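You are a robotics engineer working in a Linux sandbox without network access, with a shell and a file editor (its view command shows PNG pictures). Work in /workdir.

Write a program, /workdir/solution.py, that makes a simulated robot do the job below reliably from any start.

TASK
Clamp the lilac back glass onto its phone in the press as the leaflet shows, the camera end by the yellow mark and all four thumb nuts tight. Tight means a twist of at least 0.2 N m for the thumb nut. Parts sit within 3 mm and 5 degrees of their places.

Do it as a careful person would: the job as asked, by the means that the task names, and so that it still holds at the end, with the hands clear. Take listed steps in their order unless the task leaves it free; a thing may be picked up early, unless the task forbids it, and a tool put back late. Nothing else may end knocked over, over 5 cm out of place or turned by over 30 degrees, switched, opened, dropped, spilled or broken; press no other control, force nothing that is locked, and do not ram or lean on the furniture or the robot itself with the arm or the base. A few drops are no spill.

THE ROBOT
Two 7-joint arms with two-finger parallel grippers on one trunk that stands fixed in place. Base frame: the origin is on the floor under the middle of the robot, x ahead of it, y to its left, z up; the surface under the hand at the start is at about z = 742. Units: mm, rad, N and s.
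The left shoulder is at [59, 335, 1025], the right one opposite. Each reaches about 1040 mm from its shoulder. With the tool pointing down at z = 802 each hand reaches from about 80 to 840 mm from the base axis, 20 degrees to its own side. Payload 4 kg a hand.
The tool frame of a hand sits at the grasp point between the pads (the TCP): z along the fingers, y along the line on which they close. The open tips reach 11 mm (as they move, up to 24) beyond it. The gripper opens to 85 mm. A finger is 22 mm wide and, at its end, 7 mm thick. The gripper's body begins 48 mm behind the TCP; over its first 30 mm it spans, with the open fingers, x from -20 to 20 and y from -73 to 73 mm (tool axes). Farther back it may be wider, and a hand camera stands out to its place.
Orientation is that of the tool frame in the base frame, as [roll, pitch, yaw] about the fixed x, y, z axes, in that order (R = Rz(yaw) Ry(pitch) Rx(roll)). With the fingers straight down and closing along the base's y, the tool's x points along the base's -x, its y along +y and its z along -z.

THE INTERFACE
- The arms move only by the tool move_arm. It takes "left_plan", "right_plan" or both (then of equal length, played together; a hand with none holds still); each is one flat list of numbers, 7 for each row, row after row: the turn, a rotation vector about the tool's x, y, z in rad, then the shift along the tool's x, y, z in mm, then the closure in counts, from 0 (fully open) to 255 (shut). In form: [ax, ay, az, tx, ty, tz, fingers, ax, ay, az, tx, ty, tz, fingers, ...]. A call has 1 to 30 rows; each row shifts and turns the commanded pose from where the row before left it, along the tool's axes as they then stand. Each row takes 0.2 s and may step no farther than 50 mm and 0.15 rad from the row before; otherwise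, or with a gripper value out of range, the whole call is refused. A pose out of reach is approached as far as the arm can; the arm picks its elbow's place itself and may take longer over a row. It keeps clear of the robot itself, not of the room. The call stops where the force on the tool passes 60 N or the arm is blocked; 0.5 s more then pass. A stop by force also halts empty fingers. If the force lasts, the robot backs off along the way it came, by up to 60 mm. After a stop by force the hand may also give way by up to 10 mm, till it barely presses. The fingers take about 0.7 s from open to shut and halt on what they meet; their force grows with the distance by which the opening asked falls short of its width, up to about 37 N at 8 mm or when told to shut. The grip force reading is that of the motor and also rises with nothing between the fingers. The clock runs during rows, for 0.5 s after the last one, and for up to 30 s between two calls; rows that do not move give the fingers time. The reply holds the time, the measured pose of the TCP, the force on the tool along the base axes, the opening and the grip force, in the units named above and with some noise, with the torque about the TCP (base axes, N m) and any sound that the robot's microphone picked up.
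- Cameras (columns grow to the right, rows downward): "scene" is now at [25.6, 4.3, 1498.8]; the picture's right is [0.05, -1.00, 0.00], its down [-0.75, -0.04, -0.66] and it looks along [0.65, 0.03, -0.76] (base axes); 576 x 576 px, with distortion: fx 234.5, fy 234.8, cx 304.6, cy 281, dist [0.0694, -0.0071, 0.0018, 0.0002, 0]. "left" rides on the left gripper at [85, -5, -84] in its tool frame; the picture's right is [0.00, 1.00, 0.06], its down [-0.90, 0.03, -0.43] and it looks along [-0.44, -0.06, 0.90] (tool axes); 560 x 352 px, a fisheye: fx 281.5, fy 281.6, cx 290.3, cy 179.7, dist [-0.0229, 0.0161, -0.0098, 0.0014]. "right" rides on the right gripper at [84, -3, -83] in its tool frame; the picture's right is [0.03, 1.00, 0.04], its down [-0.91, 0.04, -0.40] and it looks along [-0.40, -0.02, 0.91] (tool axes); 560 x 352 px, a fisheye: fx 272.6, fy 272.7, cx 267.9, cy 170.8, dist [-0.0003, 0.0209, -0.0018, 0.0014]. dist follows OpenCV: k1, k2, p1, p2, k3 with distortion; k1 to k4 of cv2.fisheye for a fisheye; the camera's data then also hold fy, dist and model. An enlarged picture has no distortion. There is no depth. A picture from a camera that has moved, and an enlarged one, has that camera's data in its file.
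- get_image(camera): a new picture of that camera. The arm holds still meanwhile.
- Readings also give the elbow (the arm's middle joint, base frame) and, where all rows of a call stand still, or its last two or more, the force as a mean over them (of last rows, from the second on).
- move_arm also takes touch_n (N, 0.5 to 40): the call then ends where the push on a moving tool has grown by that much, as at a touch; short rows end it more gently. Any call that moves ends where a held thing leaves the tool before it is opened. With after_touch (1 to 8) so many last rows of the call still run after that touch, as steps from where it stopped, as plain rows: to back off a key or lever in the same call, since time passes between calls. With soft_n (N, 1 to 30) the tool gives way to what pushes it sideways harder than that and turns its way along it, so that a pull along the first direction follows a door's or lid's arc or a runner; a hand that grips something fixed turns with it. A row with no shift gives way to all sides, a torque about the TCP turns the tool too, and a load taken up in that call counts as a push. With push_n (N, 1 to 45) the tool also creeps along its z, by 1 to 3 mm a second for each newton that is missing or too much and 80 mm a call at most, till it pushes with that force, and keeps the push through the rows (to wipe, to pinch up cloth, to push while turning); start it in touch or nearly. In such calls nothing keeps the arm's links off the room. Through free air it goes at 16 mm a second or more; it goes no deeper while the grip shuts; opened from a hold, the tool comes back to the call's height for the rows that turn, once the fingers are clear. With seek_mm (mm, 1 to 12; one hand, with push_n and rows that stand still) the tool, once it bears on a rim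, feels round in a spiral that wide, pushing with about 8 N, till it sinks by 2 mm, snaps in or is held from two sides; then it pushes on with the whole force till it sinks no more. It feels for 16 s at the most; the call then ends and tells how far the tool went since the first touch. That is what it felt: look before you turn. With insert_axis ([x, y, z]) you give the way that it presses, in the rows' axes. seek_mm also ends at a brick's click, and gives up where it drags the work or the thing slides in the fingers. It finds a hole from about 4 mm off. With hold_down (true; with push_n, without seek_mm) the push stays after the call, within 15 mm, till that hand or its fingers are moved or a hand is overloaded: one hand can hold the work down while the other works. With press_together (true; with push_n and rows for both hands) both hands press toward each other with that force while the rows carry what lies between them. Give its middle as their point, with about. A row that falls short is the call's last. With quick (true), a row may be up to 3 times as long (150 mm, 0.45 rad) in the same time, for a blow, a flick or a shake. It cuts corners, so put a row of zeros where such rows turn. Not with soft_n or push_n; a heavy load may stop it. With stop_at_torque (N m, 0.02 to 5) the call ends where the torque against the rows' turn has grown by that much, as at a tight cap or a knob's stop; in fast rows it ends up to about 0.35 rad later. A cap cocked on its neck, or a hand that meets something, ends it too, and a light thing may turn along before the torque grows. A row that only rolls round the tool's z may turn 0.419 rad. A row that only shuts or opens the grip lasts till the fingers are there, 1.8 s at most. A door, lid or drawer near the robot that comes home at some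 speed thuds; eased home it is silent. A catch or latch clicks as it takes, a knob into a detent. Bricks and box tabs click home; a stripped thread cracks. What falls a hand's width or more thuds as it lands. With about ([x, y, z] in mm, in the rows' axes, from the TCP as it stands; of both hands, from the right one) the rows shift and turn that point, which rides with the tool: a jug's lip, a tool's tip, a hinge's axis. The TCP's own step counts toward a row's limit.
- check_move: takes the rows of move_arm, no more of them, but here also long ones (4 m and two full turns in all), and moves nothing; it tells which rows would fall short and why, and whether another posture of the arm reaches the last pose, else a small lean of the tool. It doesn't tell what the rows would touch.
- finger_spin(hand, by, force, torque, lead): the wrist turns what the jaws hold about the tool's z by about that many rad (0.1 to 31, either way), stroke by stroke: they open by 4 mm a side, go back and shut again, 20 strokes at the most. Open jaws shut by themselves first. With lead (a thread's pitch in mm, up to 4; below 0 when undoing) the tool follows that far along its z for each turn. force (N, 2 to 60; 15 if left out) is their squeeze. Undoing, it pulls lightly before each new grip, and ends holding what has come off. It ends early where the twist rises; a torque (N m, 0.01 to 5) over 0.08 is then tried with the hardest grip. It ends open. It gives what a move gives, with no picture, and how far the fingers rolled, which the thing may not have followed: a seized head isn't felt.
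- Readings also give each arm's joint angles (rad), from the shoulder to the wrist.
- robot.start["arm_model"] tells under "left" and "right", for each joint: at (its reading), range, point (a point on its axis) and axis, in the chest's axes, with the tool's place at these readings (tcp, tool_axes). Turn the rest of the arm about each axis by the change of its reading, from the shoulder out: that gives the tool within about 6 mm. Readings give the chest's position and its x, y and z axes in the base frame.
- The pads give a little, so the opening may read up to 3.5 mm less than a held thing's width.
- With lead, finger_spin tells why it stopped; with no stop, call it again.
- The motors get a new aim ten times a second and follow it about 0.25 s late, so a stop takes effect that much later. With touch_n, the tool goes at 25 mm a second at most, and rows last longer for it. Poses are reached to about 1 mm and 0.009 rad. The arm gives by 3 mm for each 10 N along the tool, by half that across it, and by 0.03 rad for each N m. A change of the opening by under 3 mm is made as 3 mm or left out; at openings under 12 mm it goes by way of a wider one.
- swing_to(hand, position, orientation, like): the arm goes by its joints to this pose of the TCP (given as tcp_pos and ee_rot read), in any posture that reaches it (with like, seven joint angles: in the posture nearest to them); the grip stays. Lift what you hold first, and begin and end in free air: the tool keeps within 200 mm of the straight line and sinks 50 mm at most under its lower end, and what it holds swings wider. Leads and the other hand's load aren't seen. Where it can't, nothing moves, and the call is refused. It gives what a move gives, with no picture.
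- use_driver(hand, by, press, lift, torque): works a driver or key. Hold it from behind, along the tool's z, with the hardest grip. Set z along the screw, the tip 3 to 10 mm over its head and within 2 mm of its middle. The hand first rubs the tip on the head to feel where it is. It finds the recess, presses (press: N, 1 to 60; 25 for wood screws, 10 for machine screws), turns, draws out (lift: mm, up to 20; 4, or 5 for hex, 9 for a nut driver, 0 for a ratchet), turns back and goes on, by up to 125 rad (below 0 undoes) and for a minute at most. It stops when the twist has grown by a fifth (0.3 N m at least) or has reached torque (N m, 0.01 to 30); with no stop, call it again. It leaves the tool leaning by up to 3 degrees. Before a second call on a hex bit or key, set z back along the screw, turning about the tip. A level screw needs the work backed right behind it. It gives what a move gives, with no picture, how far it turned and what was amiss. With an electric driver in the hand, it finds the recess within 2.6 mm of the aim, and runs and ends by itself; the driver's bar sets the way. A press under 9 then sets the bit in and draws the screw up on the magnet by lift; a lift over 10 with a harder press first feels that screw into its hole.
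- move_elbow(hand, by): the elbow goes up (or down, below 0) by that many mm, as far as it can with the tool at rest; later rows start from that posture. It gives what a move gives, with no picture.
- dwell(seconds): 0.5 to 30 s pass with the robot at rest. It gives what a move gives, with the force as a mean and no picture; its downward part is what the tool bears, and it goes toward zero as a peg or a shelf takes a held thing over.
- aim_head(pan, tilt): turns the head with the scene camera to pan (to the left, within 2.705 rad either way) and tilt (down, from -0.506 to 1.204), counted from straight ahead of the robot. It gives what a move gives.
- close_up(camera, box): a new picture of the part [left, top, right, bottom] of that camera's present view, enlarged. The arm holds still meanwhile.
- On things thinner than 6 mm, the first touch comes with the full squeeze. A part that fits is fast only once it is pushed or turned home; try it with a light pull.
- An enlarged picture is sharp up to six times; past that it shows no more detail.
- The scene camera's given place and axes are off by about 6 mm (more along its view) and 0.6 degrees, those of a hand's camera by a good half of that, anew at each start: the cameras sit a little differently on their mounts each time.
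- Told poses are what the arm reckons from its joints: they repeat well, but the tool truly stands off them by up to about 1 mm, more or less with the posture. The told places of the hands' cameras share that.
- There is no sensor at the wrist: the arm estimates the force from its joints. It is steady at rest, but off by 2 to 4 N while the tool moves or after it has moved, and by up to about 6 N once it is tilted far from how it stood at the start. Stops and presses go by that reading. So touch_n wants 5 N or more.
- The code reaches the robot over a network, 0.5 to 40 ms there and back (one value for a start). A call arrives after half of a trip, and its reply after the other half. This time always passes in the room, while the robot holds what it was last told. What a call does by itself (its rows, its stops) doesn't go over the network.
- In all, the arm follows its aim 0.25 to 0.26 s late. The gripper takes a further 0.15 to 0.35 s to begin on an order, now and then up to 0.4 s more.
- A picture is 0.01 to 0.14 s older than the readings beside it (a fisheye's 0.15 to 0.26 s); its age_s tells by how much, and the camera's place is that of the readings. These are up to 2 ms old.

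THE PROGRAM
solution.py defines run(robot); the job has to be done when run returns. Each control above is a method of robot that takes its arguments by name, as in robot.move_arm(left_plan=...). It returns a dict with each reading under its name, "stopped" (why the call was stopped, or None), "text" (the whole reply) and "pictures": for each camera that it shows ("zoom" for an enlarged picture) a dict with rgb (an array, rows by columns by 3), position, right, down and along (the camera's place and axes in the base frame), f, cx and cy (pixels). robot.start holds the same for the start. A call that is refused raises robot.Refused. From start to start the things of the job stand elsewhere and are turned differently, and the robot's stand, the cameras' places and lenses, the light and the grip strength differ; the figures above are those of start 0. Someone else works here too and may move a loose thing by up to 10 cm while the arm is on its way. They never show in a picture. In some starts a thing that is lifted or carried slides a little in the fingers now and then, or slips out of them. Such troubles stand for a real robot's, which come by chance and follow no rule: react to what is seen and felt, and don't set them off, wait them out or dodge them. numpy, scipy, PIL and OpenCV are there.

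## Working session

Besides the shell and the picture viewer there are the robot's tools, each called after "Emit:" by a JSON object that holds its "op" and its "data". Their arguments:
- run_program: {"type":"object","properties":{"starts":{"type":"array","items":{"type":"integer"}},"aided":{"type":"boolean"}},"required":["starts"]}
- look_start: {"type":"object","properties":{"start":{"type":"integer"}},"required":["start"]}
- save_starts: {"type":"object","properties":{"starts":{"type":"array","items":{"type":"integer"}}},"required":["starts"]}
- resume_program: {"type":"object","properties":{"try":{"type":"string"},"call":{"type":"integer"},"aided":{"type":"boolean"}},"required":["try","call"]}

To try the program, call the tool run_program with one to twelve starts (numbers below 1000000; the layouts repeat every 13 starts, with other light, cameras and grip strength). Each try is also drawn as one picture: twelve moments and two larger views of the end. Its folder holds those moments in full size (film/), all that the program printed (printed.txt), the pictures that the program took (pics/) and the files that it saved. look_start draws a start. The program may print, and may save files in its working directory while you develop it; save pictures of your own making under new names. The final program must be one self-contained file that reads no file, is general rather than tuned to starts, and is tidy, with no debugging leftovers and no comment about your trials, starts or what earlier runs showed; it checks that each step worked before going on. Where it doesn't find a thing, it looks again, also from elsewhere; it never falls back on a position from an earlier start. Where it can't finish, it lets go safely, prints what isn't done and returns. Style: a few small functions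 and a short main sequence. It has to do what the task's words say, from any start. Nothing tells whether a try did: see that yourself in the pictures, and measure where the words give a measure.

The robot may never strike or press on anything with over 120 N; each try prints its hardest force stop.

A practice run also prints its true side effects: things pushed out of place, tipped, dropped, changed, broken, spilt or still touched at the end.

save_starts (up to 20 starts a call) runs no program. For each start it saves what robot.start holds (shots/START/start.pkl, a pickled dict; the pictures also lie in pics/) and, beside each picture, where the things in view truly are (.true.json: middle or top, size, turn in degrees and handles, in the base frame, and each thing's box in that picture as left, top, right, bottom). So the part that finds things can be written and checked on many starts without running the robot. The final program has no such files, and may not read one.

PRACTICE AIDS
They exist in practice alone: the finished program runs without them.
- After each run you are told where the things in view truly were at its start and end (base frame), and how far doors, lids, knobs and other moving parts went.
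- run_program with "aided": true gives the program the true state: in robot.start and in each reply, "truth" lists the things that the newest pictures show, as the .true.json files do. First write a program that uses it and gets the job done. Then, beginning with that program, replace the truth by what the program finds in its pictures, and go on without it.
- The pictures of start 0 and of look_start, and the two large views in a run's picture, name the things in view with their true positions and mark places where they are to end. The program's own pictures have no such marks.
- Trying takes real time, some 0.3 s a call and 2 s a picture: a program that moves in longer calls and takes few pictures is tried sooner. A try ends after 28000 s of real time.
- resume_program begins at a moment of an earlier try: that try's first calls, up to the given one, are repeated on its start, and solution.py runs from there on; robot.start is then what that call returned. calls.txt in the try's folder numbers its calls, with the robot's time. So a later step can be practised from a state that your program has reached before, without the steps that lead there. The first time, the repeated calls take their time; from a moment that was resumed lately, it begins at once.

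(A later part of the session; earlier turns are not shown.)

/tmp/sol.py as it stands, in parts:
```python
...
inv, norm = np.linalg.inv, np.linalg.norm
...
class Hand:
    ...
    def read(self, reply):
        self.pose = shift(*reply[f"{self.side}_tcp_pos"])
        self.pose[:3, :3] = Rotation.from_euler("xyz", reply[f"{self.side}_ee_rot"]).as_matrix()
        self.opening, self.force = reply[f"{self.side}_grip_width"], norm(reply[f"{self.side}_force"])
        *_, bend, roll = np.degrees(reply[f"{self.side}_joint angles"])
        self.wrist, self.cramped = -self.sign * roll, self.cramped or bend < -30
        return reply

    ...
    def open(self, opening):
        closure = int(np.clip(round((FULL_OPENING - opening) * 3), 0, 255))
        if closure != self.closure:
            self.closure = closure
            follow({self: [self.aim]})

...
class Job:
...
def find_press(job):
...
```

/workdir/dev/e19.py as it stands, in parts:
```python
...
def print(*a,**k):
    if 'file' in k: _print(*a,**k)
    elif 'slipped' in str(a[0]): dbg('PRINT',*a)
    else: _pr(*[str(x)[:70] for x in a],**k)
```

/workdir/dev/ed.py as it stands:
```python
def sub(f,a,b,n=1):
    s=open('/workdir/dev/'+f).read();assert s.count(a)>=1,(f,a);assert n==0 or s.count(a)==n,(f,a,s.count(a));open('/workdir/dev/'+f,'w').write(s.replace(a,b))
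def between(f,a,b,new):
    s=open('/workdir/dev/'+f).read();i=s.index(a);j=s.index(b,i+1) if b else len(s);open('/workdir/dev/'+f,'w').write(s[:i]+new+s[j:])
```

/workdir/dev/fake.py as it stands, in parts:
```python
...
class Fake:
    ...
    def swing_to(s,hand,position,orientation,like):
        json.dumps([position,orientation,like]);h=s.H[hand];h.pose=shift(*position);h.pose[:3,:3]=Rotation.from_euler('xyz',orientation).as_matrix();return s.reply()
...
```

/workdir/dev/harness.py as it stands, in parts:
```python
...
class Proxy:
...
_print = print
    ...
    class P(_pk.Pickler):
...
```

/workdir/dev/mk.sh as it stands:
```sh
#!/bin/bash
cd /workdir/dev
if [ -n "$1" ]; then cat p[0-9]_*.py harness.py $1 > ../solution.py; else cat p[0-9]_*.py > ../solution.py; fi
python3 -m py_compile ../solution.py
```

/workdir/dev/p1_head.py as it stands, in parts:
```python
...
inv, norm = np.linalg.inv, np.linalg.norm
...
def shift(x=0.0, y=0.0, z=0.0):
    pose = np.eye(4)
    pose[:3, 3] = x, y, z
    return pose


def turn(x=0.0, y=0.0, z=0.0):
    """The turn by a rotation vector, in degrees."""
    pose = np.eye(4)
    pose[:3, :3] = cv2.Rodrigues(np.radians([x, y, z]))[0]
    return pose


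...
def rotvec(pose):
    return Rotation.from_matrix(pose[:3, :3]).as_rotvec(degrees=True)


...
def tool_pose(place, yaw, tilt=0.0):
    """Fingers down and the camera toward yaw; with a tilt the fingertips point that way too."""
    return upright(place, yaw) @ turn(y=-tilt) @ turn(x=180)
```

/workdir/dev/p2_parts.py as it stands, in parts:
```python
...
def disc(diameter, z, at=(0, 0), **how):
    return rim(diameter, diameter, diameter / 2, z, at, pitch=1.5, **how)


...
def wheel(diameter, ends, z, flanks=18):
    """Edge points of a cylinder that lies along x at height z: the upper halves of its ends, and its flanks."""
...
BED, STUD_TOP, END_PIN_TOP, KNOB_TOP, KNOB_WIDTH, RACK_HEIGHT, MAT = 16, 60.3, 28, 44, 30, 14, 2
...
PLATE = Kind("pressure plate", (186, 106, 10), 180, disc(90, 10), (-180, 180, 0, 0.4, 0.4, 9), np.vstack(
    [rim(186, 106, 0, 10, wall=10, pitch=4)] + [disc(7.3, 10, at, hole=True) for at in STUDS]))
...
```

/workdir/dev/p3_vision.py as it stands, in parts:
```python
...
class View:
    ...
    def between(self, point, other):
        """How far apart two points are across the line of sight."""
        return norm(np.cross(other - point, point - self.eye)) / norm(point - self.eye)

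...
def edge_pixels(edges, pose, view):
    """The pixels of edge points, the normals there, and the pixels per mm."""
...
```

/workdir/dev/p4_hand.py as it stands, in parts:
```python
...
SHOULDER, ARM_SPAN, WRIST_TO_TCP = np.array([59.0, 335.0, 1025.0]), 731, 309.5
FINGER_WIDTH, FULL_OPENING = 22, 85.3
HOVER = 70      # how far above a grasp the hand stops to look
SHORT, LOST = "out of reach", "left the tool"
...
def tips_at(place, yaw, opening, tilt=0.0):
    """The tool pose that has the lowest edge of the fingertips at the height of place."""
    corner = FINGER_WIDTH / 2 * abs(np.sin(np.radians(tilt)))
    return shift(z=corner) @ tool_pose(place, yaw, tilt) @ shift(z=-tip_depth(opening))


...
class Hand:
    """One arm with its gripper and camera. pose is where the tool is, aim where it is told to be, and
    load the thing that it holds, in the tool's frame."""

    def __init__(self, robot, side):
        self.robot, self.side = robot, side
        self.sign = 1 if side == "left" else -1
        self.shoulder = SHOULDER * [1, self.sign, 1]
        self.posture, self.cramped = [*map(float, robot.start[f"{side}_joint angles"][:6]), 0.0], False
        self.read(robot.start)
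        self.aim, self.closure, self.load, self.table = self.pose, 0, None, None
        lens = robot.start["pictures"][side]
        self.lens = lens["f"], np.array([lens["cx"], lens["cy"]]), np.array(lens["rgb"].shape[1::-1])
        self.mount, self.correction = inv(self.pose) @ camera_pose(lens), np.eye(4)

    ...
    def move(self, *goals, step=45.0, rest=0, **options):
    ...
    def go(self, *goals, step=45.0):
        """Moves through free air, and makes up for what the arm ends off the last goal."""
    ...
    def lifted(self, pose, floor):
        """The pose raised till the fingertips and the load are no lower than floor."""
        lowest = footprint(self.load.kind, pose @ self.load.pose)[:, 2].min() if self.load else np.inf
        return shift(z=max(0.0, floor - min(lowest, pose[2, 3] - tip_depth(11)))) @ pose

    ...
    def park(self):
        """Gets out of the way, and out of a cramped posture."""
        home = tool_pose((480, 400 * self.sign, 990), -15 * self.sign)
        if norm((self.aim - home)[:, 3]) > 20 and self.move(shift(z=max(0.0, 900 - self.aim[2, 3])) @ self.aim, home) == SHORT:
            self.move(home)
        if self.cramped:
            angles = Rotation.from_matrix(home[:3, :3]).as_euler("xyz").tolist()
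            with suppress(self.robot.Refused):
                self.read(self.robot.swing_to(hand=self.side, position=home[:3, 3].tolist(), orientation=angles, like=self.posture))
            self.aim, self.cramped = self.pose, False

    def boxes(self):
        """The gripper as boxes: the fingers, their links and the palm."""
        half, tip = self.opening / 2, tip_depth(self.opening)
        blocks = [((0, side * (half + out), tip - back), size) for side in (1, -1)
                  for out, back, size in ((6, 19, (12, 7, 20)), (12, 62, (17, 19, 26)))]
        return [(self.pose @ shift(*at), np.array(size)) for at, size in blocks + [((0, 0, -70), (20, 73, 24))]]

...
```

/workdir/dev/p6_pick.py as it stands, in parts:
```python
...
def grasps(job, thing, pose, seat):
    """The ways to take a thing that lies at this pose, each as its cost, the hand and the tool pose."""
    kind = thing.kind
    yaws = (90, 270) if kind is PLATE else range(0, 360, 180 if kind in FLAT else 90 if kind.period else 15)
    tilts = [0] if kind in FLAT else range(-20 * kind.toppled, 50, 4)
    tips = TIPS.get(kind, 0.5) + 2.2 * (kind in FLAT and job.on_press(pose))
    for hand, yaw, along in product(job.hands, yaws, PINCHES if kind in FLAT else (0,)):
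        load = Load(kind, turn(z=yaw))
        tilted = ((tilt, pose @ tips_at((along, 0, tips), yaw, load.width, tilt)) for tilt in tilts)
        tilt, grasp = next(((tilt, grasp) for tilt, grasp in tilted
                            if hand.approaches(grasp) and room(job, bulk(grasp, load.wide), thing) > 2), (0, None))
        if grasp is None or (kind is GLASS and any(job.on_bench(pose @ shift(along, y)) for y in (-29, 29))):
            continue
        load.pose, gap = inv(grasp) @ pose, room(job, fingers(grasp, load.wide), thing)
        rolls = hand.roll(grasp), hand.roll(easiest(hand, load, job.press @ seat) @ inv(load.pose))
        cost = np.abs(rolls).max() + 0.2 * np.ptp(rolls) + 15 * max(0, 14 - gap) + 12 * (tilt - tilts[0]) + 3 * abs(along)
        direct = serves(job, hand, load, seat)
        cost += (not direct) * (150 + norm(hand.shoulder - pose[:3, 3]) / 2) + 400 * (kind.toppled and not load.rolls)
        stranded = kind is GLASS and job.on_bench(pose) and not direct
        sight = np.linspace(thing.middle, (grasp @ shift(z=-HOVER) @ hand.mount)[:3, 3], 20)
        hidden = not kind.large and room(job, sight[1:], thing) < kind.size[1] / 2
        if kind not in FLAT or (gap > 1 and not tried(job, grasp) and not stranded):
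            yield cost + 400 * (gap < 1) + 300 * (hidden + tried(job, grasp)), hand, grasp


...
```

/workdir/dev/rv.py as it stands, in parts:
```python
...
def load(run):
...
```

Emit:
{"op": "save_starts", "data": {"starts": [1019,1020,1021,1022,1023,1024,1025,1026,1027,1028,1029,1030,1031,1032,1033,1034,1035,1036,1037,1038]}}

```text
shots/1019: start.pkl, pics/000_scene.true.json, pics/000_right.true.json, pics/000_left.true.json
shots/1020: start.pkl, pics/000_scene.true.json, pics/000_right.true.json, pics/000_left.true.json
shots/1021: start.pkl, pics/000_scene.true.json, pics/000_right.true.json, pics/000_left.true.json
shots/1022: start.pkl, pics/000_scene.true.json, pics/000_right.true.json, pics/000_left.true.json
shots/1023: start.pkl, pics/000_scene.true.json, pics/000_right.true.json, pics/000_left.true.json
shots/1024: start.pkl, pics/000_scene.true.json, pics/000_right.true.json, pics/000_left.true.json
shots/1025: start.pkl, pics/000_scene.true.json, pics/000_right.true.json, pics/000_left.true.json
shots/1026: start.pkl, pics/000_scene.true.json, pics/000_right.true.json, pics/000_left.true.json
shots/1027: start.pkl, pics/000_scene.true.json, pics/000_right.true.json, pics/000_left.true.json
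shots/1028: start.pkl, pics/000_scene.true.json, pics/000_right.true.json, pics/000_left.true.json
shots/1029: start.pkl, pics/000_scene.true.json, pics/000_right.true.json, pics/000_left.true.json
shots/1030: start.pkl, pics/000_scene.true.json, pics/000_right.true.json, pics/000_left.true.json
shots/1031: start.pkl, pics/000_scene.true.json, pics/000_right.true.json, pics/000_left.true.json
shots/1032: start.pkl, pics/000_scene.true.json, pics/000_right.true.json, pics/000_left.true.json
shots/1033: start.pkl, pics/000_scene.true.json, pics/000_right.true.json, pics/000_left.true.json
shots/1034: start.pkl, pics/000_scene.true.json, pics/000_right.true.json, pics/000_left.true.json
shots/1035: start.pkl, pics/000_scene.true.json, pics/000_right.true.json, pics/000_left.true.json
shots/1036: start.pkl, pics/000_scene.true.json, pics/000_right.true.json, pics/000_left.true.json
shots/1037: start.pkl, pics/000_scene.true.json, pics/000_right.true.json, pics/000_left.true.json
shots/1038: start.pkl, pics/000_scene.true.json, pics/000_right.true.json, pics/000_left.true.json
```

```bash
cd /workdir/dev; cat > t15.py <<'E'
import pickle,glob,numpy as np
exec(open('p1_head.py').read())
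np.set_printoptions(suppress=True,precision=2,linewidth=170)
S={int(f.split('/')[-2]):pickle.load(open(f,'rb')) for f in glob.glob('/workdir/shots/*/start.pkl')}
for side in('left','right'):
    Q=np.array([s[side+'_joint angles'] for s in S.values()]);P=np.array([s[side+'_tcp_pos']+list(np.abs(s[side+'_ee_rot'])) for s in S.values()])
    print(side,len(Q),'\n',Q.min(0),'\n',np.median(Q,axis=0),'\n',Q.max(0),'\n',P.min(0),P.max(0))
    for n,s in S.items():
        q=np.array(s[side+'_joint angles'])
        if np.abs(q-np.median(Q,axis=0)).max()>1: print(n,q,s[side+'_tcp_pos'])
    m=S[0]['arm_model'][side];sg=1 if side=='left' else -1
    def fk(q):
        T=np.eye(4)
        for a,p,x,qq in zip(m['at'],m['point'],m['axis'],q): T=T@shift(*p)@turn(*np.degrees(qq-a)*np.array(x))@shift(*-np.array(p))
        E=shift(*m['tcp']);E[:3,:3]=np.array(m['tool_axes']).T;return shift(*S[0]['chest position'])@T@E
    home=tool_pose((480,400*sg,990),-15*sg)
    r=least_squares(lambda q:np.r_[(fk(q)-home)[:3,3],rotvec(fk(q)@inv(home)),q[4]],[*m['at'][:6],.4]);print('park',r.x,r.cost)
E
python3 t15.py
```

```text
left 73 
 [-0.71 -0.8  -1.48  1.25 -0.44  1.21 -2.8 ] 
 [-0.15  0.5  -0.69  1.44  0.33  1.38  2.53] 
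 [2.4  0.77 1.39 1.62 0.8  1.75 2.92] 
 [407.9   88.6  975.3    3.14   0.     3.14] [ 567.2   364.1  1093.8     3.14    0.      3.14]
26 [ 0.45  0.6   0.84  1.36 -0.44  1.38 -2.75] [567.2, 344.0, 996.8]
36 [ 2.4  -0.8   1.39  1.51  0.8   1.75  2.22] [470.8, 273.0, 1073.3]
1003 [ 0.38  0.47  0.72  1.45 -0.31  1.33 -2.79] [532.9, 364.1, 1011.9]
15 [ 1.    0.39  1.33  1.55 -0.38  1.5  -2.8 ] [455.7, 296.4, 1077.6]
park [-0.17  0.33  0.    1.64  0.    1.17  0.43] 6.268536527856164e-22
right 73 
 [-0.78  0.28 -1.5   1.24 -0.53  1.26 -2.62] 
 [-0.31  0.53 -0.99  1.45  0.41  1.41  2.48] 
 [0.66 0.73 1.16 1.59 0.68 1.55 2.62] 
 [ 406.6  -357.    980.5     3.14    0.      3.14] [ 557.4  -112.8  1094.9     3.14    0.      3.14]
8 [ 0.66  0.58  1.16  1.49 -0.53  1.42 -2.62] [523.2, -342.0, 1014.8]
12 [ 0.64  0.54  1.16  1.48 -0.49  1.45 -2.61] [515.1, -357.0, 1031.5]
park [-0.17  0.33  0.    1.64 -0.    1.17  0.43] 3.0120894857491504e-24
```

```bash
cd /workdir/dev; cat > edit.py <<'E'
from ed import *
sub('p4_hand.py','''        self.posture, self.cramped = [*map(float, robot.start[f"{side}_joint angles"][:6]), 0.0], False
''','''        self.cramped = True
''')
sub('p4_hand.py','like=self.posture','like=EASY_POSTURE')
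sub('p4_hand.py','''FINGER_WIDTH, FULL_OPENING = 22, 85.3
''','''EASY_POSTURE = [-0.17, 0.33, 0.0, 1.64, 0.0, 1.17, 0.43]    # a parked arm's joints, all far from their ends
FINGER_WIDTH, FULL_OPENING = 22, 85.3
''')
sub('p4_hand.py','''    """One arm with its gripper and camera. pose is where the tool is, aim where it is told to be, and
    load the thing that it holds, in the tool's frame."""''','''    """One arm with its gripper and camera. pose is where the tool is, aim where it is told to be, load
    the thing that it holds, and cramped whether the arm's posture may hinder it."""''')
E
python3 edit.py; cat > e20.py <<'E'
def dev(robot):
    hands=[Hand(robot,'left'),Hand(robot,'right')];job=Job(robot,hands,busy=hands[0])
    find_press(job)
    for l in open('dbg.txt'):
        if '. ' in l and 'fit#' not in l: _print(l[:18],l[l.index(' q ['):][:30],l[l.index(' q ['):].split('}')[-1][25:130].strip() if 'reach' in l else '')
E
./mk.sh e20.py
```

```text
(no output)
```

Emit:
{"op": "run_program", "data": {"starts": [36,15], "aided": true}}

```text
start 36: the program ran to its end; ended at 22 s after 8 calls; force stops 0; side effects: none; picture: runs/041_start36/film.png
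truly, at the start (base frame, mm): press base middle [701.0, 47.0, 772.0], turned -90.0 degrees; plain silicone pad middle [853.0, 98.0, 745.0], turned -99.0 degrees; freshly glued phone middle [629.0, 289.0, 761.0], turned 129.0 degrees; lilac back glass middle [740.0, 293.0, 757.0], turned -76.0 degrees; windowed silicone pad middle [836.0, 317.0, 759.0], turned 106.0 degrees; pressure plate middle [853.0, -138.0, 764.0], turned -85.0 degrees; end stop middle [648.0, 184.0, 750.0], turned -104.0 degrees; end stop middle [789.0, 163.0, 750.0], turned -92.0 degrees; nylon spacer middle [701.0, -105.0, 747.0], turned -134.0 degrees; nylon spacer middle [753.0, -118.0, 747.0], turned -104.0 degrees; nylon spacer middle [750.0, -179.0, 747.0], turned -46.0 degrees; nylon spacer middle [760.0, -210.0, 747.0], turned -127.0 degrees; thumb nut middle [628.0, -68.0, 749.0], turned -68.0 degrees; thumb nut middle [658.0, -137.0, 749.0], turned -76.0 degrees; thumb nut middle [628.0, -222.0, 749.0], turned -114.0 degrees; thumb nut middle [688.0, -199.0, 749.0], turned -117.0 degrees
truly, at the end (base frame, mm): press base middle [701.0, 47.0, 772.0], turned -90.0 degrees; plain silicone pad middle [853.0, 98.0, 745.0], turned -99.0 degrees; freshly glued phone middle [629.0, 289.0, 761.0], turned 129.0 degrees; lilac back glass middle [740.0, 293.0, 757.0], turned -76.0 degrees; windowed silicone pad middle [836.0, 317.0, 759.0], turned 106.0 degrees; pressure plate middle [853.0, -138.0, 764.0], turned -85.0 degrees; end stop middle [648.0, 184.0, 750.0], turned -104.0 degrees; end stop middle [789.0, 163.0, 750.0], turned -92.0 degrees; nylon spacer middle [701.0, -105.0, 747.0], turned -134.0 degrees; nylon spacer middle [753.0, -118.0, 747.0], turned -104.0 degrees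; nylon spacer middle [750.0, -179.0, 747.0], turned -46.0 degrees; nylon spacer middle [760.0, -210.0, 747.0], turned -127.0 degrees; thumb nut middle [628.0, -68.0, 749.0], turned -68.0 degrees; thumb nut middle [658.0, -137.0, 749.0], turned -76.0 degrees; thumb nut middle [628.0, -222.0, 749.0], turned -114.0 degrees; thumb nut middle [688.0, -199.0, 749.0], turned -117.0 degrees
[1 5s]   . move r   q [ 0.1 -0.   1.2  0.5] 
 
[2 6s]   . swin r   q [ 0.  -0.   1.2  0.4] {'han 
[3 10s]   . move l  q [2.2 0.4 1.2 0.1] 
 
[4 17s]   . swin l  q [ 0.  -0.   1.2  0.4] {'han 
[5 20s]   . move l  q [-0.1  0.1  1.5 -0. ] 
 
[6 21s]   . move l  q [-0.1  0.1  1.5 -0. ] 
 
[7 22s]   . move l  q [-0.1  0.1  1.5 -0. ] 
 
real 20

start 15: the program ran to its end; ended at 17 s after 7 calls; force stops 0; side effects: none; picture: runs/041_start15/film.png
truly, at the start (base frame, mm): press base middle [704.0, 83.0, 781.0], turned -106.0 degrees; plain silicone pad middle [827.0, 133.0, 753.0], turned -104.0 degrees; freshly glued phone middle [659.0, 351.0, 770.0], turned -84.0 degrees; lilac back glass middle [753.0, 355.0, 765.0], turned 105.0 degrees; windowed silicone pad middle [846.0, 369.0, 767.0], turned 106.0 degrees; pressure plate middle [873.0, -55.0, 773.0], turned -88.0 degrees; end stop middle [657.0, 252.0, 759.0], turned -64.0 degrees; end stop middle [776.0, -182.0, 759.0], turned 114.0 degrees; nylon spacer middle [623.0, -146.0, 756.0], turned -97.0 degrees; nylon spacer middle [696.0, -225.0, 756.0], turned -93.0 degrees; nylon spacer middle [728.0, -160.0, 756.0], turned -88.0 degrees; nylon spacer middle [743.0, -64.0, 756.0], turned -85.0 degrees; thumb nut middle [751.0, 206.0, 758.0], turned -84.0 degrees; thumb nut middle [670.0, -105.0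, 758.0], turned -91.0 degrees; thumb nut middle [644.0, -208.0, 758.0], turned -89.0 degrees; thumb nut middle [729.0, -119.0, 758.0], turned -120.0 degrees
truly, at the end (base frame, mm): press base middle [704.0, 83.0, 781.0], turned -106.0 degrees; plain silicone pad middle [827.0, 133.0, 753.0], turned -104.0 degrees; freshly glued phone middle [659.0, 351.0, 770.0], turned -84.0 degrees; lilac back glass middle [753.0, 355.0, 765.0], turned 105.0 degrees; windowed silicone pad middle [846.0, 369.0, 767.0], turned 106.0 degrees; pressure plate middle [873.0, -55.0, 773.0], turned -88.0 degrees; end stop middle [657.0, 252.0, 759.0], turned -64.0 degrees; end stop middle [776.0, -182.0, 759.0], turned 114.0 degrees; nylon spacer middle [623.0, -146.0, 756.0], turned -97.0 degrees; nylon spacer middle [696.0, -225.0, 756.0], turned -93.0 degrees; nylon spacer middle [728.0, -160.0, 756.0], turned -88.0 degrees; nylon spacer middle [743.0, -64.0, 756.0], turned -85.0 degrees; thumb nut middle [751.0, 206.0, 758.0], turned -84.0 degrees; thumb nut middle [670.0, -105.0, 758.0], turned -91.0 degrees; thumb nut middle [644.0, -208.0, 758.0], turned -89.0 degrees; thumb nut middle [729.0, -119.0, 758.0], turned -120.0 degrees
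[1 4s]   . move r   q [-0.   0.   1.2  0.4] 
 
[2 5s]   . swin r   q [-0.   0.   1.2  0.4] {'han 
[3 11s]   . move l  q [ 0.5 -0.2  1.2  0.6] 
 
[4 13s]   . swin l  q [0.  0.  1.2 0.4] {'hand':  
[5 16s]   . move l  q [-0.1  0.1  1.4 -0. ] 
 
[6 17s]   . move l  q [-0.1  0.1  1.4 -0. ] 
 
real 16
```

```bash
cd /workdir/dev; ./mk.sh; awk 'length>120{print FILENAME":"FNR": "$0}' p[0-9]_*.py; python3 - <<'E'
import re,ast
s=open('/workdir/solution.py').read();t=ast.parse(s)
names=[n.name for n in ast.walk(t) if isinstance(n,(ast.FunctionDef,ast.ClassDef))]+[n.id for n in ast.walk(t) if isinstance(n,ast.Name) and isinstance(n.ctx,ast.Store)]+[a.asname or a.name for n in ast.walk(t) if isinstance(n,(ast.Import,ast.ImportFrom)) for a in n.names]
print({n for n in names if len(re.findall(r'\b'+n+r'\b',s))<2},len(s.split('\n')))
E
```

```text
p2_parts.py:91: LYING_SPACER = Kind(SPACER.name, (10, 16, 16), 180, disc(5, 16), (-180, 180, 0, 0.42, 0.8, 9), wheel(16, (-5, 5), 8), True)
p3_vision.py:241:     pixels, normals, scale = edge_pixels(np.vstack([disc(4.1, 0), disc(4.1, 0), disc(6, -1), flanks]), shift(*top), view)
p4_hand.py:151:         if norm((self.aim - home)[:, 3]) > 20 and self.move(shift(z=max(0.0, 900 - self.aim[2, 3])) @ self.aim, home) == SHORT:
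p4_hand.py:156:                 self.read(self.robot.swing_to(hand=self.side, position=home[:3, 3].tolist(), orientation=angles, like=EASY_POSTURE))
p5_job.py:219:     holds = {hand: tips_at((0, (PLATE.size[0] / 2 - 8) * hand.sign, BED - 5.5), -90 * hand.sign, 60, 40) for hand in job.hands}
p6_pick.py:46:     hand.go(hand.lifted(hand.aim, way[0][2, 3] + 10), *[hand.lifted(pose, pose[2, 3] + 10) for pose in way[1:]], goal, step=36)
p6_pick.py:101:         cost = np.abs(rolls).max() + 0.2 * np.ptp(rolls) + 15 * max(0, 14 - gap) + 12 * (tilt - tilts[0]) + 3 * abs(along)
p6_pick.py:311:     places = sorted(product(range(420, 900, 200), range(-300, 500, 200)), key=lambda at: norm(at - job.busy.pose[:2, 3]))
p7_put.py:49:     """Carries the held part to the press, lines it up with its seat by sight and lowers it. Tells whether it went in."""
set() 1467
```

```bash
cd /workdir/dev; cat > edit.py <<'E'
from ed import *
sub('p2_parts.py',"(-180, 180, 0, 0.42, 0.8, 9), wheel(16, (-5, 5), 8), True)","(-180, 180, 0, 0.42, 0.8, 9),\n                    wheel(16, (-5, 5), 8), True)")
sub('p3_vision.py',"    pixels, normals, scale = edge_pixels(np.vstack([disc(4.1, 0), disc(4.1, 0), disc(6, -1), flanks]), shift(*top), view)","    edges = np.vstack([disc(4.1, 0), disc(4.1, 0), disc(6, -1), flanks])\n    pixels, normals, scale = edge_pixels(edges, shift(*top), view)")
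between('p4_hand.py','        if norm((self.aim - home)[:, 3]) > 20','    def boxes','''        raised = shift(z=max(0.0, 900 - self.aim[2, 3])) @ self.aim
        if norm((self.aim - home)[:, 3]) > 20 and self.move(raised, home) == SHORT:
            self.move(home)
        if self.cramped:
            place, angles = home[:3, 3].tolist(), Rotation.from_matrix(home[:3, :3]).as_euler("xyz").tolist()
            with suppress(self.robot.Refused):
                self.read(self.robot.swing_to(hand=self.side, position=place, orientation=angles, like=EASY_POSTURE))
            self.aim, self.cramped = self.pose, False

''')
sub('p5_job.py',"    holds = {hand: tips_at((0, (PLATE.size[0] / 2 - 8) * hand.sign, BED - 5.5), -90 * hand.sign, 60, 40) for hand in job.hands}","    along = PLATE.size[0] / 2 - 8\n    holds = {hand: tips_at((0, along * hand.sign, BED - 5.5), -90 * hand.sign, 60, 40) for hand in job.hands}")
sub('p6_pick.py',"    hand.go(hand.lifted(hand.aim, way[0][2, 3] + 10), *[hand.lifted(pose, pose[2, 3] + 10) for pose in way[1:]], goal, step=36)","    poses = [hand.lifted(pose, clear[2, 3] + 10) for pose, clear in zip([hand.aim] + way[1:], way)]\n    hand.go(*poses, goal, step=36)")
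sub('p6_pick.py',"""        cost = np.abs(rolls).max() + 0.2 * np.ptp(rolls) + 15 * max(0, 14 - gap) + 12 * (tilt - tilts[0]) + 3 * abs(along)
""","""        cost = np.abs(rolls).max() + 0.2 * np.ptp(rolls) + 12 * (tilt - tilts[0]) + 3 * abs(along)
""")
sub('p6_pick.py',"yield cost + 400 * (gap < 1) + 300","yield cost + 15 * max(0, 14 - gap) + 400 * (gap < 1) + 300")
sub('p6_pick.py',"""    places = sorted(product(range(420, 900, 200), range(-300, 500, 200)), key=lambda at: norm(at - job.busy.pose[:2, 3]))
""","""    places = list(product(range(420, 900, 200), range(-300, 500, 200)))
    places.sort(key=lambda at: norm(at - job.busy.pose[:2, 3]))
""")
sub('p7_put.py','"""Carries the held part to the press, lines it up with its seat by sight and lowers it. Tells whether it went in."""','"""Carries the held part to its seat, lines it up by sight and lowers it. Tells whether it went in."""')
E
python3 edit.py; python3 fake.py 0.015 6; sed -i "s/^SEED,UPTO,LATE,POW=.*/SEED,UPTO,LATE,POW='e',20,.12,1.4/; s/^TODO=.*/TODO=[(STOP,2),(SPACER,3),(NUT,3)]/" e19.py; ./mk.sh e19.py
```

```text
0:457/5 1:555/11 2:461/6 3:467/4 4:454/5 5:443/5 
```

Emit:
{"op": "run_program", "data": {"starts": [13,14,15,16,17,18,21,23], "aided": true}}

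```text
start 13: the program ran to its end; ended at 1698 s after 743 calls; force stops 0; side effects: none; picture: runs/042_start13/film.png
truly, at the start (base frame, mm): press base middle [658.0, 58.0, 774.0], turned -87.0 degrees; plain silicone pad middle [849.0, 109.0, 747.0], turned -103.0 degrees; freshly glued phone middle [666.0, 295.0, 763.0], turned 93.0 degrees; lilac back glass middle [754.0, 295.0, 759.0], turned 75.0 degrees; windowed silicone pad middle [852.0, 288.0, 761.0], turned 95.0 degrees; pressure plate middle [825.0, -114.0, 766.0], turned -79.0 degrees; end stop middle [646.0, 187.0, 752.0], turned -83.0 degrees; end stop middle [642.0, -199.0, 752.0], turned -131.0 degrees; nylon spacer middle [699.0, -105.0, 749.0], turned -90.0 degrees; nylon spacer middle [737.0, -137.0, 749.0], turned -109.0 degrees; nylon spacer middle [727.0, -215.0, 749.0], turned -104.0 degrees; nylon spacer middle [748.0, 180.0, 749.0], turned -91.0 degrees; thumb nut middle [604.0, -123.0, 751.0], turned -88.0 degrees; thumb nut middle [712.0, -181.0, 751.0], turned -116.0 degrees; thumb nut middle [612.0, -235.0, 751.0], turned -99.0 degrees; thumb nut middle [650.0, -76.0, 751.0], turned -123.0 degrees
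truly, at the end (base frame, mm): press base middle [472.0, 54.0, 772.0], turned -87.0 degrees; plain silicone pad middle [473.0, 53.0, 761.0], turned -87.0 degrees; freshly glued phone middle [473.0, 54.0, 768.0], turned -87.0 degrees; lilac back glass middle [473.0, 54.0, 771.0], turned -87.0 degrees; windowed silicone pad middle [472.0, 54.0, 774.0], turned -87.0 degrees; pressure plate middle [473.0, 54.0, 799.0], turned -87.0 degrees; end stop middle [469.0, 126.0, 766.0], turned -87.0 degrees; end stop middle [476.0, -18.0, 766.0], turned -87.0 degrees; nylon spacer middle [509.0, 137.0, 792.0], turned -57.0 degrees; nylon spacer middle [518.0, -23.0, 792.0], turned -150.0 degrees; nylon spacer middle [426.0, 132.0, 792.0], turned 24.0 degrees; nylon spacer middle [434.0, -28.0, 792.0], turned 24.0 degrees; thumb nut middle [426.0, 132.0, 804.0], turned -65.0 degrees; thumb nut middle [434.0, -28.0, 808.0], turned -47.0 degrees; thumb nut middle [510.0, 136.0, 804.0], turned 168.0 degrees; thumb nut middle [518.0, -23.0, 804.0], turned -111.0 degrees
Done: the back glass is clamped on its phone, and all four nuts are ti
real 3640

start 14: the program ran to its end; ended at 1602 s after 692 calls; force stops 0; side effects: none; picture: runs/042_start14/film.png
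truly, at the start (base frame, mm): press base middle [665.0, 80.0, 776.0], turned -92.0 degrees; plain silicone pad middle [848.0, 143.0, 748.0], turned -81.0 degrees; freshly glued phone middle [674.0, 319.0, 764.0], turned -87.0 degrees; lilac back glass middle [765.0, 327.0, 760.0], turned 98.0 degrees; windowed silicone pad middle [868.0, 323.0, 762.0], turned 90.0 degrees; pressure plate middle [849.0, -85.0, 768.0], turned -83.0 degrees; end stop middle [673.0, -172.0, 754.0], turned 95.0 degrees; end stop middle [766.0, 214.0, 754.0], turned -82.0 degrees; nylon spacer middle [731.0, -84.0, 751.0], turned -83.0 degrees; nylon spacer middle [666.0, -127.0, 751.0], turned -98.0 degrees; nylon spacer middle [741.0, -142.0, 751.0], turned -123.0 degrees; nylon spacer middle [859.0, -204.0, 751.0], turned -95.0 degrees; thumb nut middle [631.0, -134.0, 753.0], turned -112.0 degrees; thumb nut middle [743.0, -191.0, 753.0], turned -115.0 degrees; thumb nut middle [621.0, 213.0, 753.0], turned -99.0 degrees; thumb nut middle [667.0, -46.0, 753.0], turned -84.0 degrees
truly, at the end (base frame, mm): 
fitting the end stop: it isn't between the fingers
Done: the back glass is clamped on its phone, and all four nuts are ti
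real 3559

start 15: the program ran to its end; ended at 1790 s after 779 calls; force stops 0; side effects: none; picture: runs/042_start15/film.png
truly, at the start (base frame, mm): press base middle [704.0, 83.0, 781.0], turned -106.0 degrees; plain silicone pad middle [827.0, 133.0, 753.0], turned -104.0 degrees; freshly glued phone middle [659.0, 351.0, 770.0], turned -84.0 degrees; lilac back glass middle [753.0, 355.0, 765.0], turned 105.0 degrees; windowed silicone pad middle [846.0, 369.0, 767.0], turned 106.0 degrees; pressure plate middle [873.0, -55.0, 773.0], turned -88.0 degrees; end stop middle [657.0, 252.0, 759.0], turned -64.0 degrees; end stop middle [776.0, -182.0, 759.0], turned 114.0 degrees; nylon spacer middle [623.0, -146.0, 756.0], turned -97.0 degrees; nylon spacer middle [696.0, -225.0, 756.0], turned -93.0 degrees; nylon spacer middle [728.0, -160.0, 756.0], turned -88.0 degrees; nylon spacer middle [743.0, -64.0, 756.0], turned -85.0 degrees; thumb nut middle [751.0, 206.0, 758.0], turned -84.0 degrees; thumb nut middle [670.0, -105.0, 758.0], turned -91.0 degrees; thumb nut middle [644.0, -208.0, 758.0], turned -89.0 degrees; thumb nut middle [729.0, -119.0, 758.0], turned -120.0 degrees
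truly, at the end (base frame, mm): press base middle [473.0, 74.0, 779.0], turned -78.0 degrees; plain silicone pad middle [473.0, 73.0, 767.0], turned -78.0 degrees; freshly glued phone middle [473.0, 74.0, 775.0], turned -78.0 degrees; lilac back glass middle [473.0, 73.0, 778.0], turned -78.0 degrees; windowed silicone pad middle [472.0, 74.0, 781.0], turned -78.0 degrees; pressure plate middle [473.0, 74.0, 805.0], turned -79.0 degrees; end stop middle [488.0, 3.0, 773.0], turned 102.0 degrees; end stop middle [458.0, 144.0, 773.0], turned 101.0 degrees; nylon spacer middle [448.0, -13.0, 798.0], turned 1.0 degrees; nylon spacer middle [498.0, 161.0, 798.0], turned 12.0 degrees; nylon spacer middle [529.0, 4.0, 798.0], turned -121.0 degrees; nylon spacer middle [415.0, 144.0, 798.0], turned -48.0 degrees; thumb nut middle [497.0, 161.0, 810.0], turned -74.0 degrees; thumb nut middle [448.0, -13.0, 814.0], turned -67.0 degrees; thumb nut middle [415.0, 144.0, 810.0], turned -66.0 degrees; thumb nut middle [530.0, 4.0, 810.0], turned -108.0 degrees
setting up the press: the press didn't follow the hands
fitting the end stop: it isn't between the fingers
Done: the back glass is clamped on its phone, and all four nuts are ti
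real 3732

start 16: the program ran to its end; ended at 1699 s after 743 calls; force stops 0; side effects: none; picture: runs/042_start16/film.png
truly, at the start (base frame, mm): press base middle [693.0, 81.0, 775.0], turned -100.0 degrees; plain silicone pad middle [822.0, 157.0, 748.0], turned -86.0 degrees; freshly glued phone middle [625.0, 315.0, 764.0], turned 87.0 degrees; lilac back glass middle [735.0, 323.0, 760.0], turned -95.0 degrees; windowed silicone pad middle [834.0, 313.0, 762.0], turned 97.0 degrees; pressure plate middle [833.0, -113.0, 767.0], turned -90.0 degrees; end stop middle [636.0, -158.0, 753.0], turned 105.0 degrees; end stop middle [673.0, -86.0, 753.0], turned -59.0 degrees; nylon spacer middle [643.0, -64.0, 750.0], turned -90.0 degrees; nylon spacer middle [752.0, 216.0, 750.0], turned -73.0 degrees; nylon spacer middle [626.0, -126.0, 750.0], turned -78.0 degrees; thumb nut middle [729.0, -226.0, 752.0], turned -82.0 degrees; thumb nut middle [625.0, 193.0, 752.0], turned -68.0 degrees; thumb nut middle [743.0, -135.0, 752.0], turned -114.0 degrees; thumb nut middle [700.0, -176.0, 752.0], turned -86.0 degrees; new element middle [684.0, -499.0, 785.0], turned -82.0 degrees
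truly, at the end (base frame, mm): press base middle [474.0, 77.0, 773.0], turned -99.0 degrees; plain silicone pad middle [474.0, 76.0, 762.0], turned -99.0 degrees; freshly glued phone middle [474.0, 77.0, 769.0], turned -99.0 degrees; lilac back glass middle [475.0, 76.0, 772.0], turned -99.0 degrees; windowed silicone pad middle [474.0, 77.0, 775.0], turned -99.0 degrees; pressure plate middle [474.0, 78.0, 800.0], turned -99.0 degrees; end stop middle [464.0, 6.0, 767.0], turned 81.0 degrees; end stop middle [485.0, 148.0, 767.0], turned -98.0 degrees; nylon spacer middle [528.0, 150.0, 793.0], turned -44.0 degrees; nylon spacer middle [421.0, 4.0, 793.0], turned -108.0 degrees; nylon spacer middle [503.0, -8.0, 793.0], turned -94.0 degrees; thumb nut middle [503.0, -8.0, 805.0], turned -70.0 degrees; thumb nut middle [420.0, 4.0, 809.0], turned 144.0 degrees; thumb nut middle [528.0, 150.0, 805.0], turned -94.0 degrees; thumb nut middle [445.0, 163.0, 805.0], turned -75.0 degrees; new element middle [684.0, -499.0, 785.0], turned -82.0 degrees
Done: the back glass is clamped on its phone, and all four nuts are ti
real 3516

start 17: the program ran to its end; ended at 1586 s after 677 calls; force stops 0; side effects: none; picture: runs/042_start17/film.png
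truly, at the start (base frame, mm): press base middle [691.0, 30.0, 778.0], turned -97.0 degrees; plain silicone pad middle [835.0, 75.0, 750.0], turned -108.0 degrees; freshly glued phone middle [692.0, 280.0, 767.0], turned -78.0 degrees; lilac back glass middle [786.0, 283.0, 762.0], turned -96.0 degrees; windowed silicone pad middle [885.0, 286.0, 764.0], turned -82.0 degrees; pressure plate middle [845.0, -146.0, 770.0], turned -84.0 degrees; end stop middle [653.0, 158.0, 756.0], turned -87.0 degrees; end stop middle [763.0, 151.0, 756.0], turned -109.0 degrees; nylon spacer middle [634.0, -184.0, 753.0], turned -85.0 degrees; nylon spacer middle [666.0, -115.0, 753.0], turned -126.0 degrees; nylon spacer middle [622.0, -93.0, 753.0], turned -82.0 degrees; nylon spacer middle [776.0, -267.0, 753.0], turned -74.0 degrees; thumb nut middle [663.0, -152.0, 755.0], turned -104.0 degrees; thumb nut middle [736.0, -145.0, 755.0], turned -106.0 degrees; thumb nut middle [724.0, -196.0, 755.0], turned -78.0 degrees; thumb nut middle [690.0, -229.0, 755.0], turned -104.0 degrees
truly, at the end (base frame, mm): press base middle [470.0, 31.0, 776.0], turned -98.0 degrees; plain silicone pad middle [471.0, 32.0, 764.0], turned -98.0 degrees; freshly glued phone middle [471.0, 31.0, 771.0], turned -98.0 degrees; lilac back glass middle [471.0, 30.0, 775.0], turned -98.0 degrees; windowed silicone pad middle [471.0, 30.0, 778.0], turned -98.0 degrees; pressure plate middle [470.0, 32.0, 802.0], turned -99.0 degrees; end stop middle [481.0, 102.0, 770.0], turned -98.0 degrees; end stop middle [460.0, -40.0, 770.0], turned -98.0 degrees; nylon spacer middle [417.0, -42.0, 795.0], turned 136.0 degrees; nylon spacer middle [523.0, 105.0, 795.0], turned -172.0 degrees; nylon spacer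 middle [440.0, 117.0, 795.0], turned -91.0 degrees; nylon spacer middle [500.0, -54.0, 795.0], turned -41.0 degrees; thumb nut middle [417.0, -42.0, 811.0], turned 170.0 degrees; thumb nut middle [523.0, 105.0, 807.0], turned -74.0 degrees; thumb nut middle [501.0, -54.0, 807.0], turned -40.0 degrees; thumb nut middle [440.0, 116.0, 807.0], turned -74.0 degrees
Done: the back glass is clamped on its phone, and all four nuts are ti
real 3507

start 18: the program ran to its end; ended at 1791 s after 772 calls; force stops 0; side effects: none; picture: runs/042_start18/film.png
truly, at the start (base frame, mm): press base middle [691.0, -12.0, 763.0], turned -92.0 degrees; plain silicone pad middle [819.0, 33.0, 735.0], turned -116.0 degrees; freshly glued phone middle [653.0, 261.0, 751.0], turned 96.0 degrees; lilac back glass middle [776.0, 245.0, 747.0], turned 74.0 degrees; windowed silicone pad middle [873.0, 222.0, 749.0], turned -100.0 degrees; pressure plate middle [813.0, -216.0, 754.0], turned -85.0 degrees; end stop middle [649.0, 114.0, 740.0], turned -75.0 degrees; end stop middle [640.0, -200.0, 740.0], turned -101.0 degrees; nylon spacer middle [688.0, -175.0, 737.0], turned -56.0 degrees; nylon spacer middle [633.0, -133.0, 737.0], turned -87.0 degrees; nylon spacer middle [593.0, -171.0, 737.0], turned -84.0 degrees; nylon spacer middle [722.0, -346.0, 737.0], turned -93.0 degrees; thumb nut middle [707.0, -222.0, 739.0], turned -116.0 degrees; thumb nut middle [705.0, 121.0, 739.0], turned -122.0 degrees; thumb nut middle [587.0, -286.0, 739.0], turned -97.0 degrees; thumb nut middle [637.0, -305.0, 739.0], turned -105.0 degrees
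truly, at the end (base frame, mm): press base middle [471.0, -11.0, 761.0], turned -92.0 degrees; plain silicone pad middle [472.0, -12.0, 749.0], turned 88.0 degrees; freshly glued phone middle [472.0, -11.0, 756.0], turned -92.0 degrees; lilac back glass middle [472.0, -11.0, 759.0], turned -92.0 degrees; windowed silicone pad middle [471.0, -11.0, 762.0], turned -92.0 degrees; pressure plate middle [472.0, -11.0, 787.0], turned -92.0 degrees; end stop middle [469.0, -83.0, 754.0], turned 88.0 degrees; end stop middle [474.0, 60.0, 754.0], turned -91.0 degrees; nylon spacer middle [511.0, -92.0, 780.0], turned -40.0 degrees; nylon spacer middle [515.0, 67.0, 780.0], turned -63.0 degrees; nylon spacer middle [431.0, 70.0, 780.0], turned -94.0 degrees; nylon spacer middle [426.0, -89.0, 780.0], turned 63.0 degrees; thumb nut middle [516.0, 67.0, 792.0], turned -94.0 degrees; thumb nut middle [427.0, -90.0, 796.0], turned -142.0 degrees; thumb nut middle [511.0, -93.0, 792.0], turned -74.0 degrees; thumb nut middle [432.0, 70.0, 792.0], turned -72.0 degrees
fitting the back glass: it isn't between the fingers
Done: the back glass is clamped on its phone, and all four nuts are ti
real 3638

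start 21: the program ran to its end; ended at 1777 s after 785 calls; force stops 0; side effects: none; picture: runs/042_start21/film.png
truly, at the start (base frame, mm): press base middle [677.0, -2.0, 764.0], turned -81.0 degrees; plain silicone pad middle [827.0, 29.0, 737.0], turned -83.0 degrees; freshly glued phone middle [672.0, 302.0, 753.0], turned 73.0 degrees; lilac back glass middle [777.0, 260.0, 749.0], turned -97.0 degrees; windowed silicone pad middle [867.0, 230.0, 751.0], turned -95.0 degrees; pressure plate middle [837.0, -205.0, 756.0], turned -103.0 degrees; end stop middle [646.0, -201.0, 742.0], turned -72.0 degrees; end stop middle [708.0, 145.0, 742.0], turned -91.0 degrees; nylon spacer middle [721.0, -161.0, 739.0], turned -103.0 degrees; nylon spacer middle [598.0, -168.0, 739.0], turned -115.0 degrees; nylon spacer middle [732.0, -271.0, 739.0], turned -97.0 degrees; nylon spacer middle [728.0, -211.0, 739.0], turned -61.0 degrees; thumb nut middle [654.0, -280.0, 741.0], turned -78.0 degrees; thumb nut middle [664.0, -152.0, 741.0], turned -77.0 degrees; thumb nut middle [652.0, 177.0, 741.0], turned -101.0 degrees; thumb nut middle [702.0, -240.0, 741.0], turned -94.0 degrees
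truly, at the end (base frame, mm): press base middle [473.0, -5.0, 762.0], turned -82.0 degrees; plain silicone pad middle [473.0, -5.0, 751.0], turned -82.0 degrees; freshly glued phone middle [473.0, -5.0, 758.0], turned -82.0 degrees; lilac back glass middle [473.0, -4.0, 761.0], turned -83.0 degrees; windowed silicone pad middle [473.0, -5.0, 764.0], turned -82.0 degrees; pressure plate middle [473.0, -4.0, 789.0], turned -82.0 degrees; end stop middle [464.0, 66.0, 756.0], turned -83.0 degrees; end stop middle [483.0, -76.0, 756.0], turned -82.0 degrees; nylon spacer middle [525.0, -79.0, 782.0], turned -167.0 degrees; nylon spacer middle [443.0, -90.0, 782.0], turned 41.0 degrees; nylon spacer middle [420.0, 68.0, 782.0], turned -17.0 degrees; nylon spacer middle [504.0, 81.0, 782.0], turned -67.0 degrees; thumb nut middle [526.0, -78.0, 794.0], turned -44.0 degrees; thumb nut middle [442.0, -90.0, 798.0], turned -113.0 degrees; thumb nut middle [420.0, 68.0, 794.0], turned -108.0 degrees; thumb nut middle [504.0, 80.0, 794.0], turned -66.0 degrees
fitting the phone: it has slid in the fingers
Done: the back glass is clamped on its phone, and all four nuts are ti
real 3608

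start 23: the program ran to its end; ended at 1742 s after 763 calls; force stops 0; side effects: none; picture: runs/042_start23/film.png
truly, at the start (base frame, mm): press base middle [701.0, 47.0, 772.0], turned -90.0 degrees; plain silicone pad middle [853.0, 98.0, 745.0], turned -99.0 degrees; freshly glued phone middle [629.0, 289.0, 761.0], turned 129.0 degrees; lilac back glass middle [740.0, 293.0, 757.0], turned -76.0 degrees; windowed silicone pad middle [837.0, 317.0, 759.0], turned 106.0 degrees; pressure plate middle [853.0, -139.0, 764.0], turned -85.0 degrees; end stop middle [648.0, 184.0, 750.0], turned -104.0 degrees; end stop middle [789.0, 162.0, 750.0], turned -92.0 degrees; nylon spacer middle [701.0, -106.0, 747.0], turned -134.0 degrees; nylon spacer middle [753.0, -119.0, 747.0], turned -104.0 degrees; nylon spacer middle [750.0, -179.0, 747.0], turned -46.0 degrees; nylon spacer middle [760.0, -210.0, 747.0], turned -127.0 degrees; thumb nut middle [628.0, -68.0, 749.0], turned -68.0 degrees; thumb nut middle [658.0, -137.0, 749.0], turned -76.0 degrees; thumb nut middle [628.0, -222.0, 749.0], turned -114.0 degrees; thumb nut middle [688.0, -200.0, 749.0], turned -117.0 degrees
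truly, at the end (base frame, mm): press base middle [473.0, 47.0, 770.0], turned -90.0 degrees; plain silicone pad middle [473.0, 46.0, 759.0], turned -90.0 degrees; freshly glued phone middle [474.0, 47.0, 766.0], turned -90.0 degrees; lilac back glass middle [474.0, 48.0, 769.0], turned -90.0 degrees; windowed silicone pad middle [474.0, 48.0, 772.0], turned -90.0 degrees; pressure plate middle [473.0, 48.0, 797.0], turned -90.0 degrees; end stop middle [474.0, -25.0, 764.0], turned 90.0 degrees; end stop middle [473.0, 119.0, 764.0], turned -90.0 degrees; nylon spacer middle [432.0, 127.0, 790.0], turned -72.0 degrees; nylon spacer middle [515.0, -33.0, 790.0], turned -84.0 degrees; nylon spacer middle [432.0, -33.0, 790.0], turned -27.0 degrees; nylon spacer middle [515.0, 127.0, 790.0], turned -8.0 degrees; thumb nut middle [515.0, 127.0, 802.0], turned 11.0 degrees; thumb nut middle [516.0, -33.0, 802.0], turned -59.0 degrees; thumb nut middle [432.0, -33.0, 806.0], turned 63.0 degrees; thumb nut middle [431.0, 127.0, 802.0], turned -103.0 degrees
fitting the spacer: it isn't between the fingers
fitting the thumb nut: it isn't between the fingers
Done: the back glass is clamped on its phone, and all four nuts are ti
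real 3669
```

```bash
cd /workdir/dev; ls /workdir/runs/042_start14/film | tail -3; grep "seen_in_place" /workdir/runs/042_start14/dbg.txt | grep -v "q=0.[0-5]" | sed -E 's/ +/ /g; s/ d \[[^]]*\]//; s/\[ /[/g' | cut -d' ' -f5- | cut -c1-110 | awk '{k=$NF $(NF-3) $(NF-4)} k!=p{print} {p=k}'; grep -c DROP /workdir/runs/042_start*/dbg.txt | tr '\n' ' '; grep -n -A10 "^def together" p5_job.py
```

```text
09_1117s.png
10_1383s.png
11_1602s.png
end stop [476.1 142. 759.5 -0. 0.8 178.1] q=0.96 true [476.0, 142.0] 760.0 -92.0 0
end stop [471.8 -1.4 759.7 0.1 0.9 178. ] q=0.96 true [471.0, -1.0] 760.0 -92.0 180
plain pad [472.6 70.4 759.6 -0.1 0.2 88.2] q=0.99 true [473.0, 70.0] 760.0 -92.0 0
phone [473.2 70.5 763.7 -0.4 -0.5 88.1] q=0.96 true [473.0, 71.0] 765.0 -92.0 0
back glass [473.3 69.2 772.5 -0.1 0. 88.3] q=0.99 true [473.0, 70.0] 775.0 -92.0 0
pressure plate [473.8 71.1 777.5 0.1 -0.1 88.6] q=0.87 true [474.0, 71.0] 778.0 -92.0 0
spacer [433.9 151. 788.2 0. -0.2 88.9] q=0.89 true [433.0, 151.0] 788.0 -33.0 0
spacer [512.8 -10. 788.5 -0. 0.1 88.7] q=0.91 true [513.0, -10.0] 788.0 -64.0 0
spacer [517.7 149.4 788.8 0.1 0.1 88.6] q=0.86 true [518.0, 149.0] 788.0 -94.0 0
spacer [428.3 -8.3 789.2 0. 0.2 88.5] q=0.86 true [428.0, -9.0] 788.0 -70.0 0
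thumb nut [434.4 151.5 802. -0.2 -0. 88.4] q=0.99 true [434.0, 152.0] 802.0 -100.0 0
thumb nut [512.4 -11.8 802.8 -0.3 -0.1 88.6] q=0.97 true [512.0, -11.0] 802.0 -92.0 0
thumb nut [517.9 149.3 802.6 -0.4 -0.3 89.7] q=0.96 true [518.0, 149.0] 802.0 -66.0 0
thumb nut [428.7 -8.4 802.1 -0.2 -0. 88.5] q=0.96 true [428.0, -8.0] 802.0 -109.0 0
/workdir/runs/042_start13/dbg.txt:8 /workdir/runs/042_start14/dbg.txt:8 /workdir/runs/042_start15/dbg.txt:8 /workdir/runs/042_start16/dbg.txt:8 /workdir/runs/042_start17/dbg.txt:8 /workdir/runs/042_start18/dbg.txt:8 /workdir/runs/042_start21/dbg.txt:8 /workdir/runs/042_start23/dbg.txt:8 169:def together(job, moves, rows, opening):
170-    """Sets the opening of both hands, and then displaces them at once, each by its move."""
171-    goals = {hand: move @ hand.aim for hand, move in zip(job.hands, moves)}
172-    for hand in job.hands:
173-        hand.open(opening)
174-    for _ in range(3):
175-        if follow({hand: hand.path([goal], np.inf, rows) for hand, goal in goals.items()}) != LOST:
176-            return
177-    raise Retry("the hands are stopped again and again")
178-
179-
```

```bash
cd /workdir/dev; python3 -c "
import cv2,glob
f=sorted(glob.glob('/workdir/runs/042_start14/film/1[01]_*.png'))[-1];im=cv2.imread(f);print(f,im.shape);cv2.imwrite('/workdir/view/m.png',cv2.resize(im[160:360,120:520],None,fx=2,fy=2,interpolation=cv2.INTER_CUBIC))"
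```

```text
/workdir/runs/042_start14/film/11_1602s.png (400, 640, 3)
```

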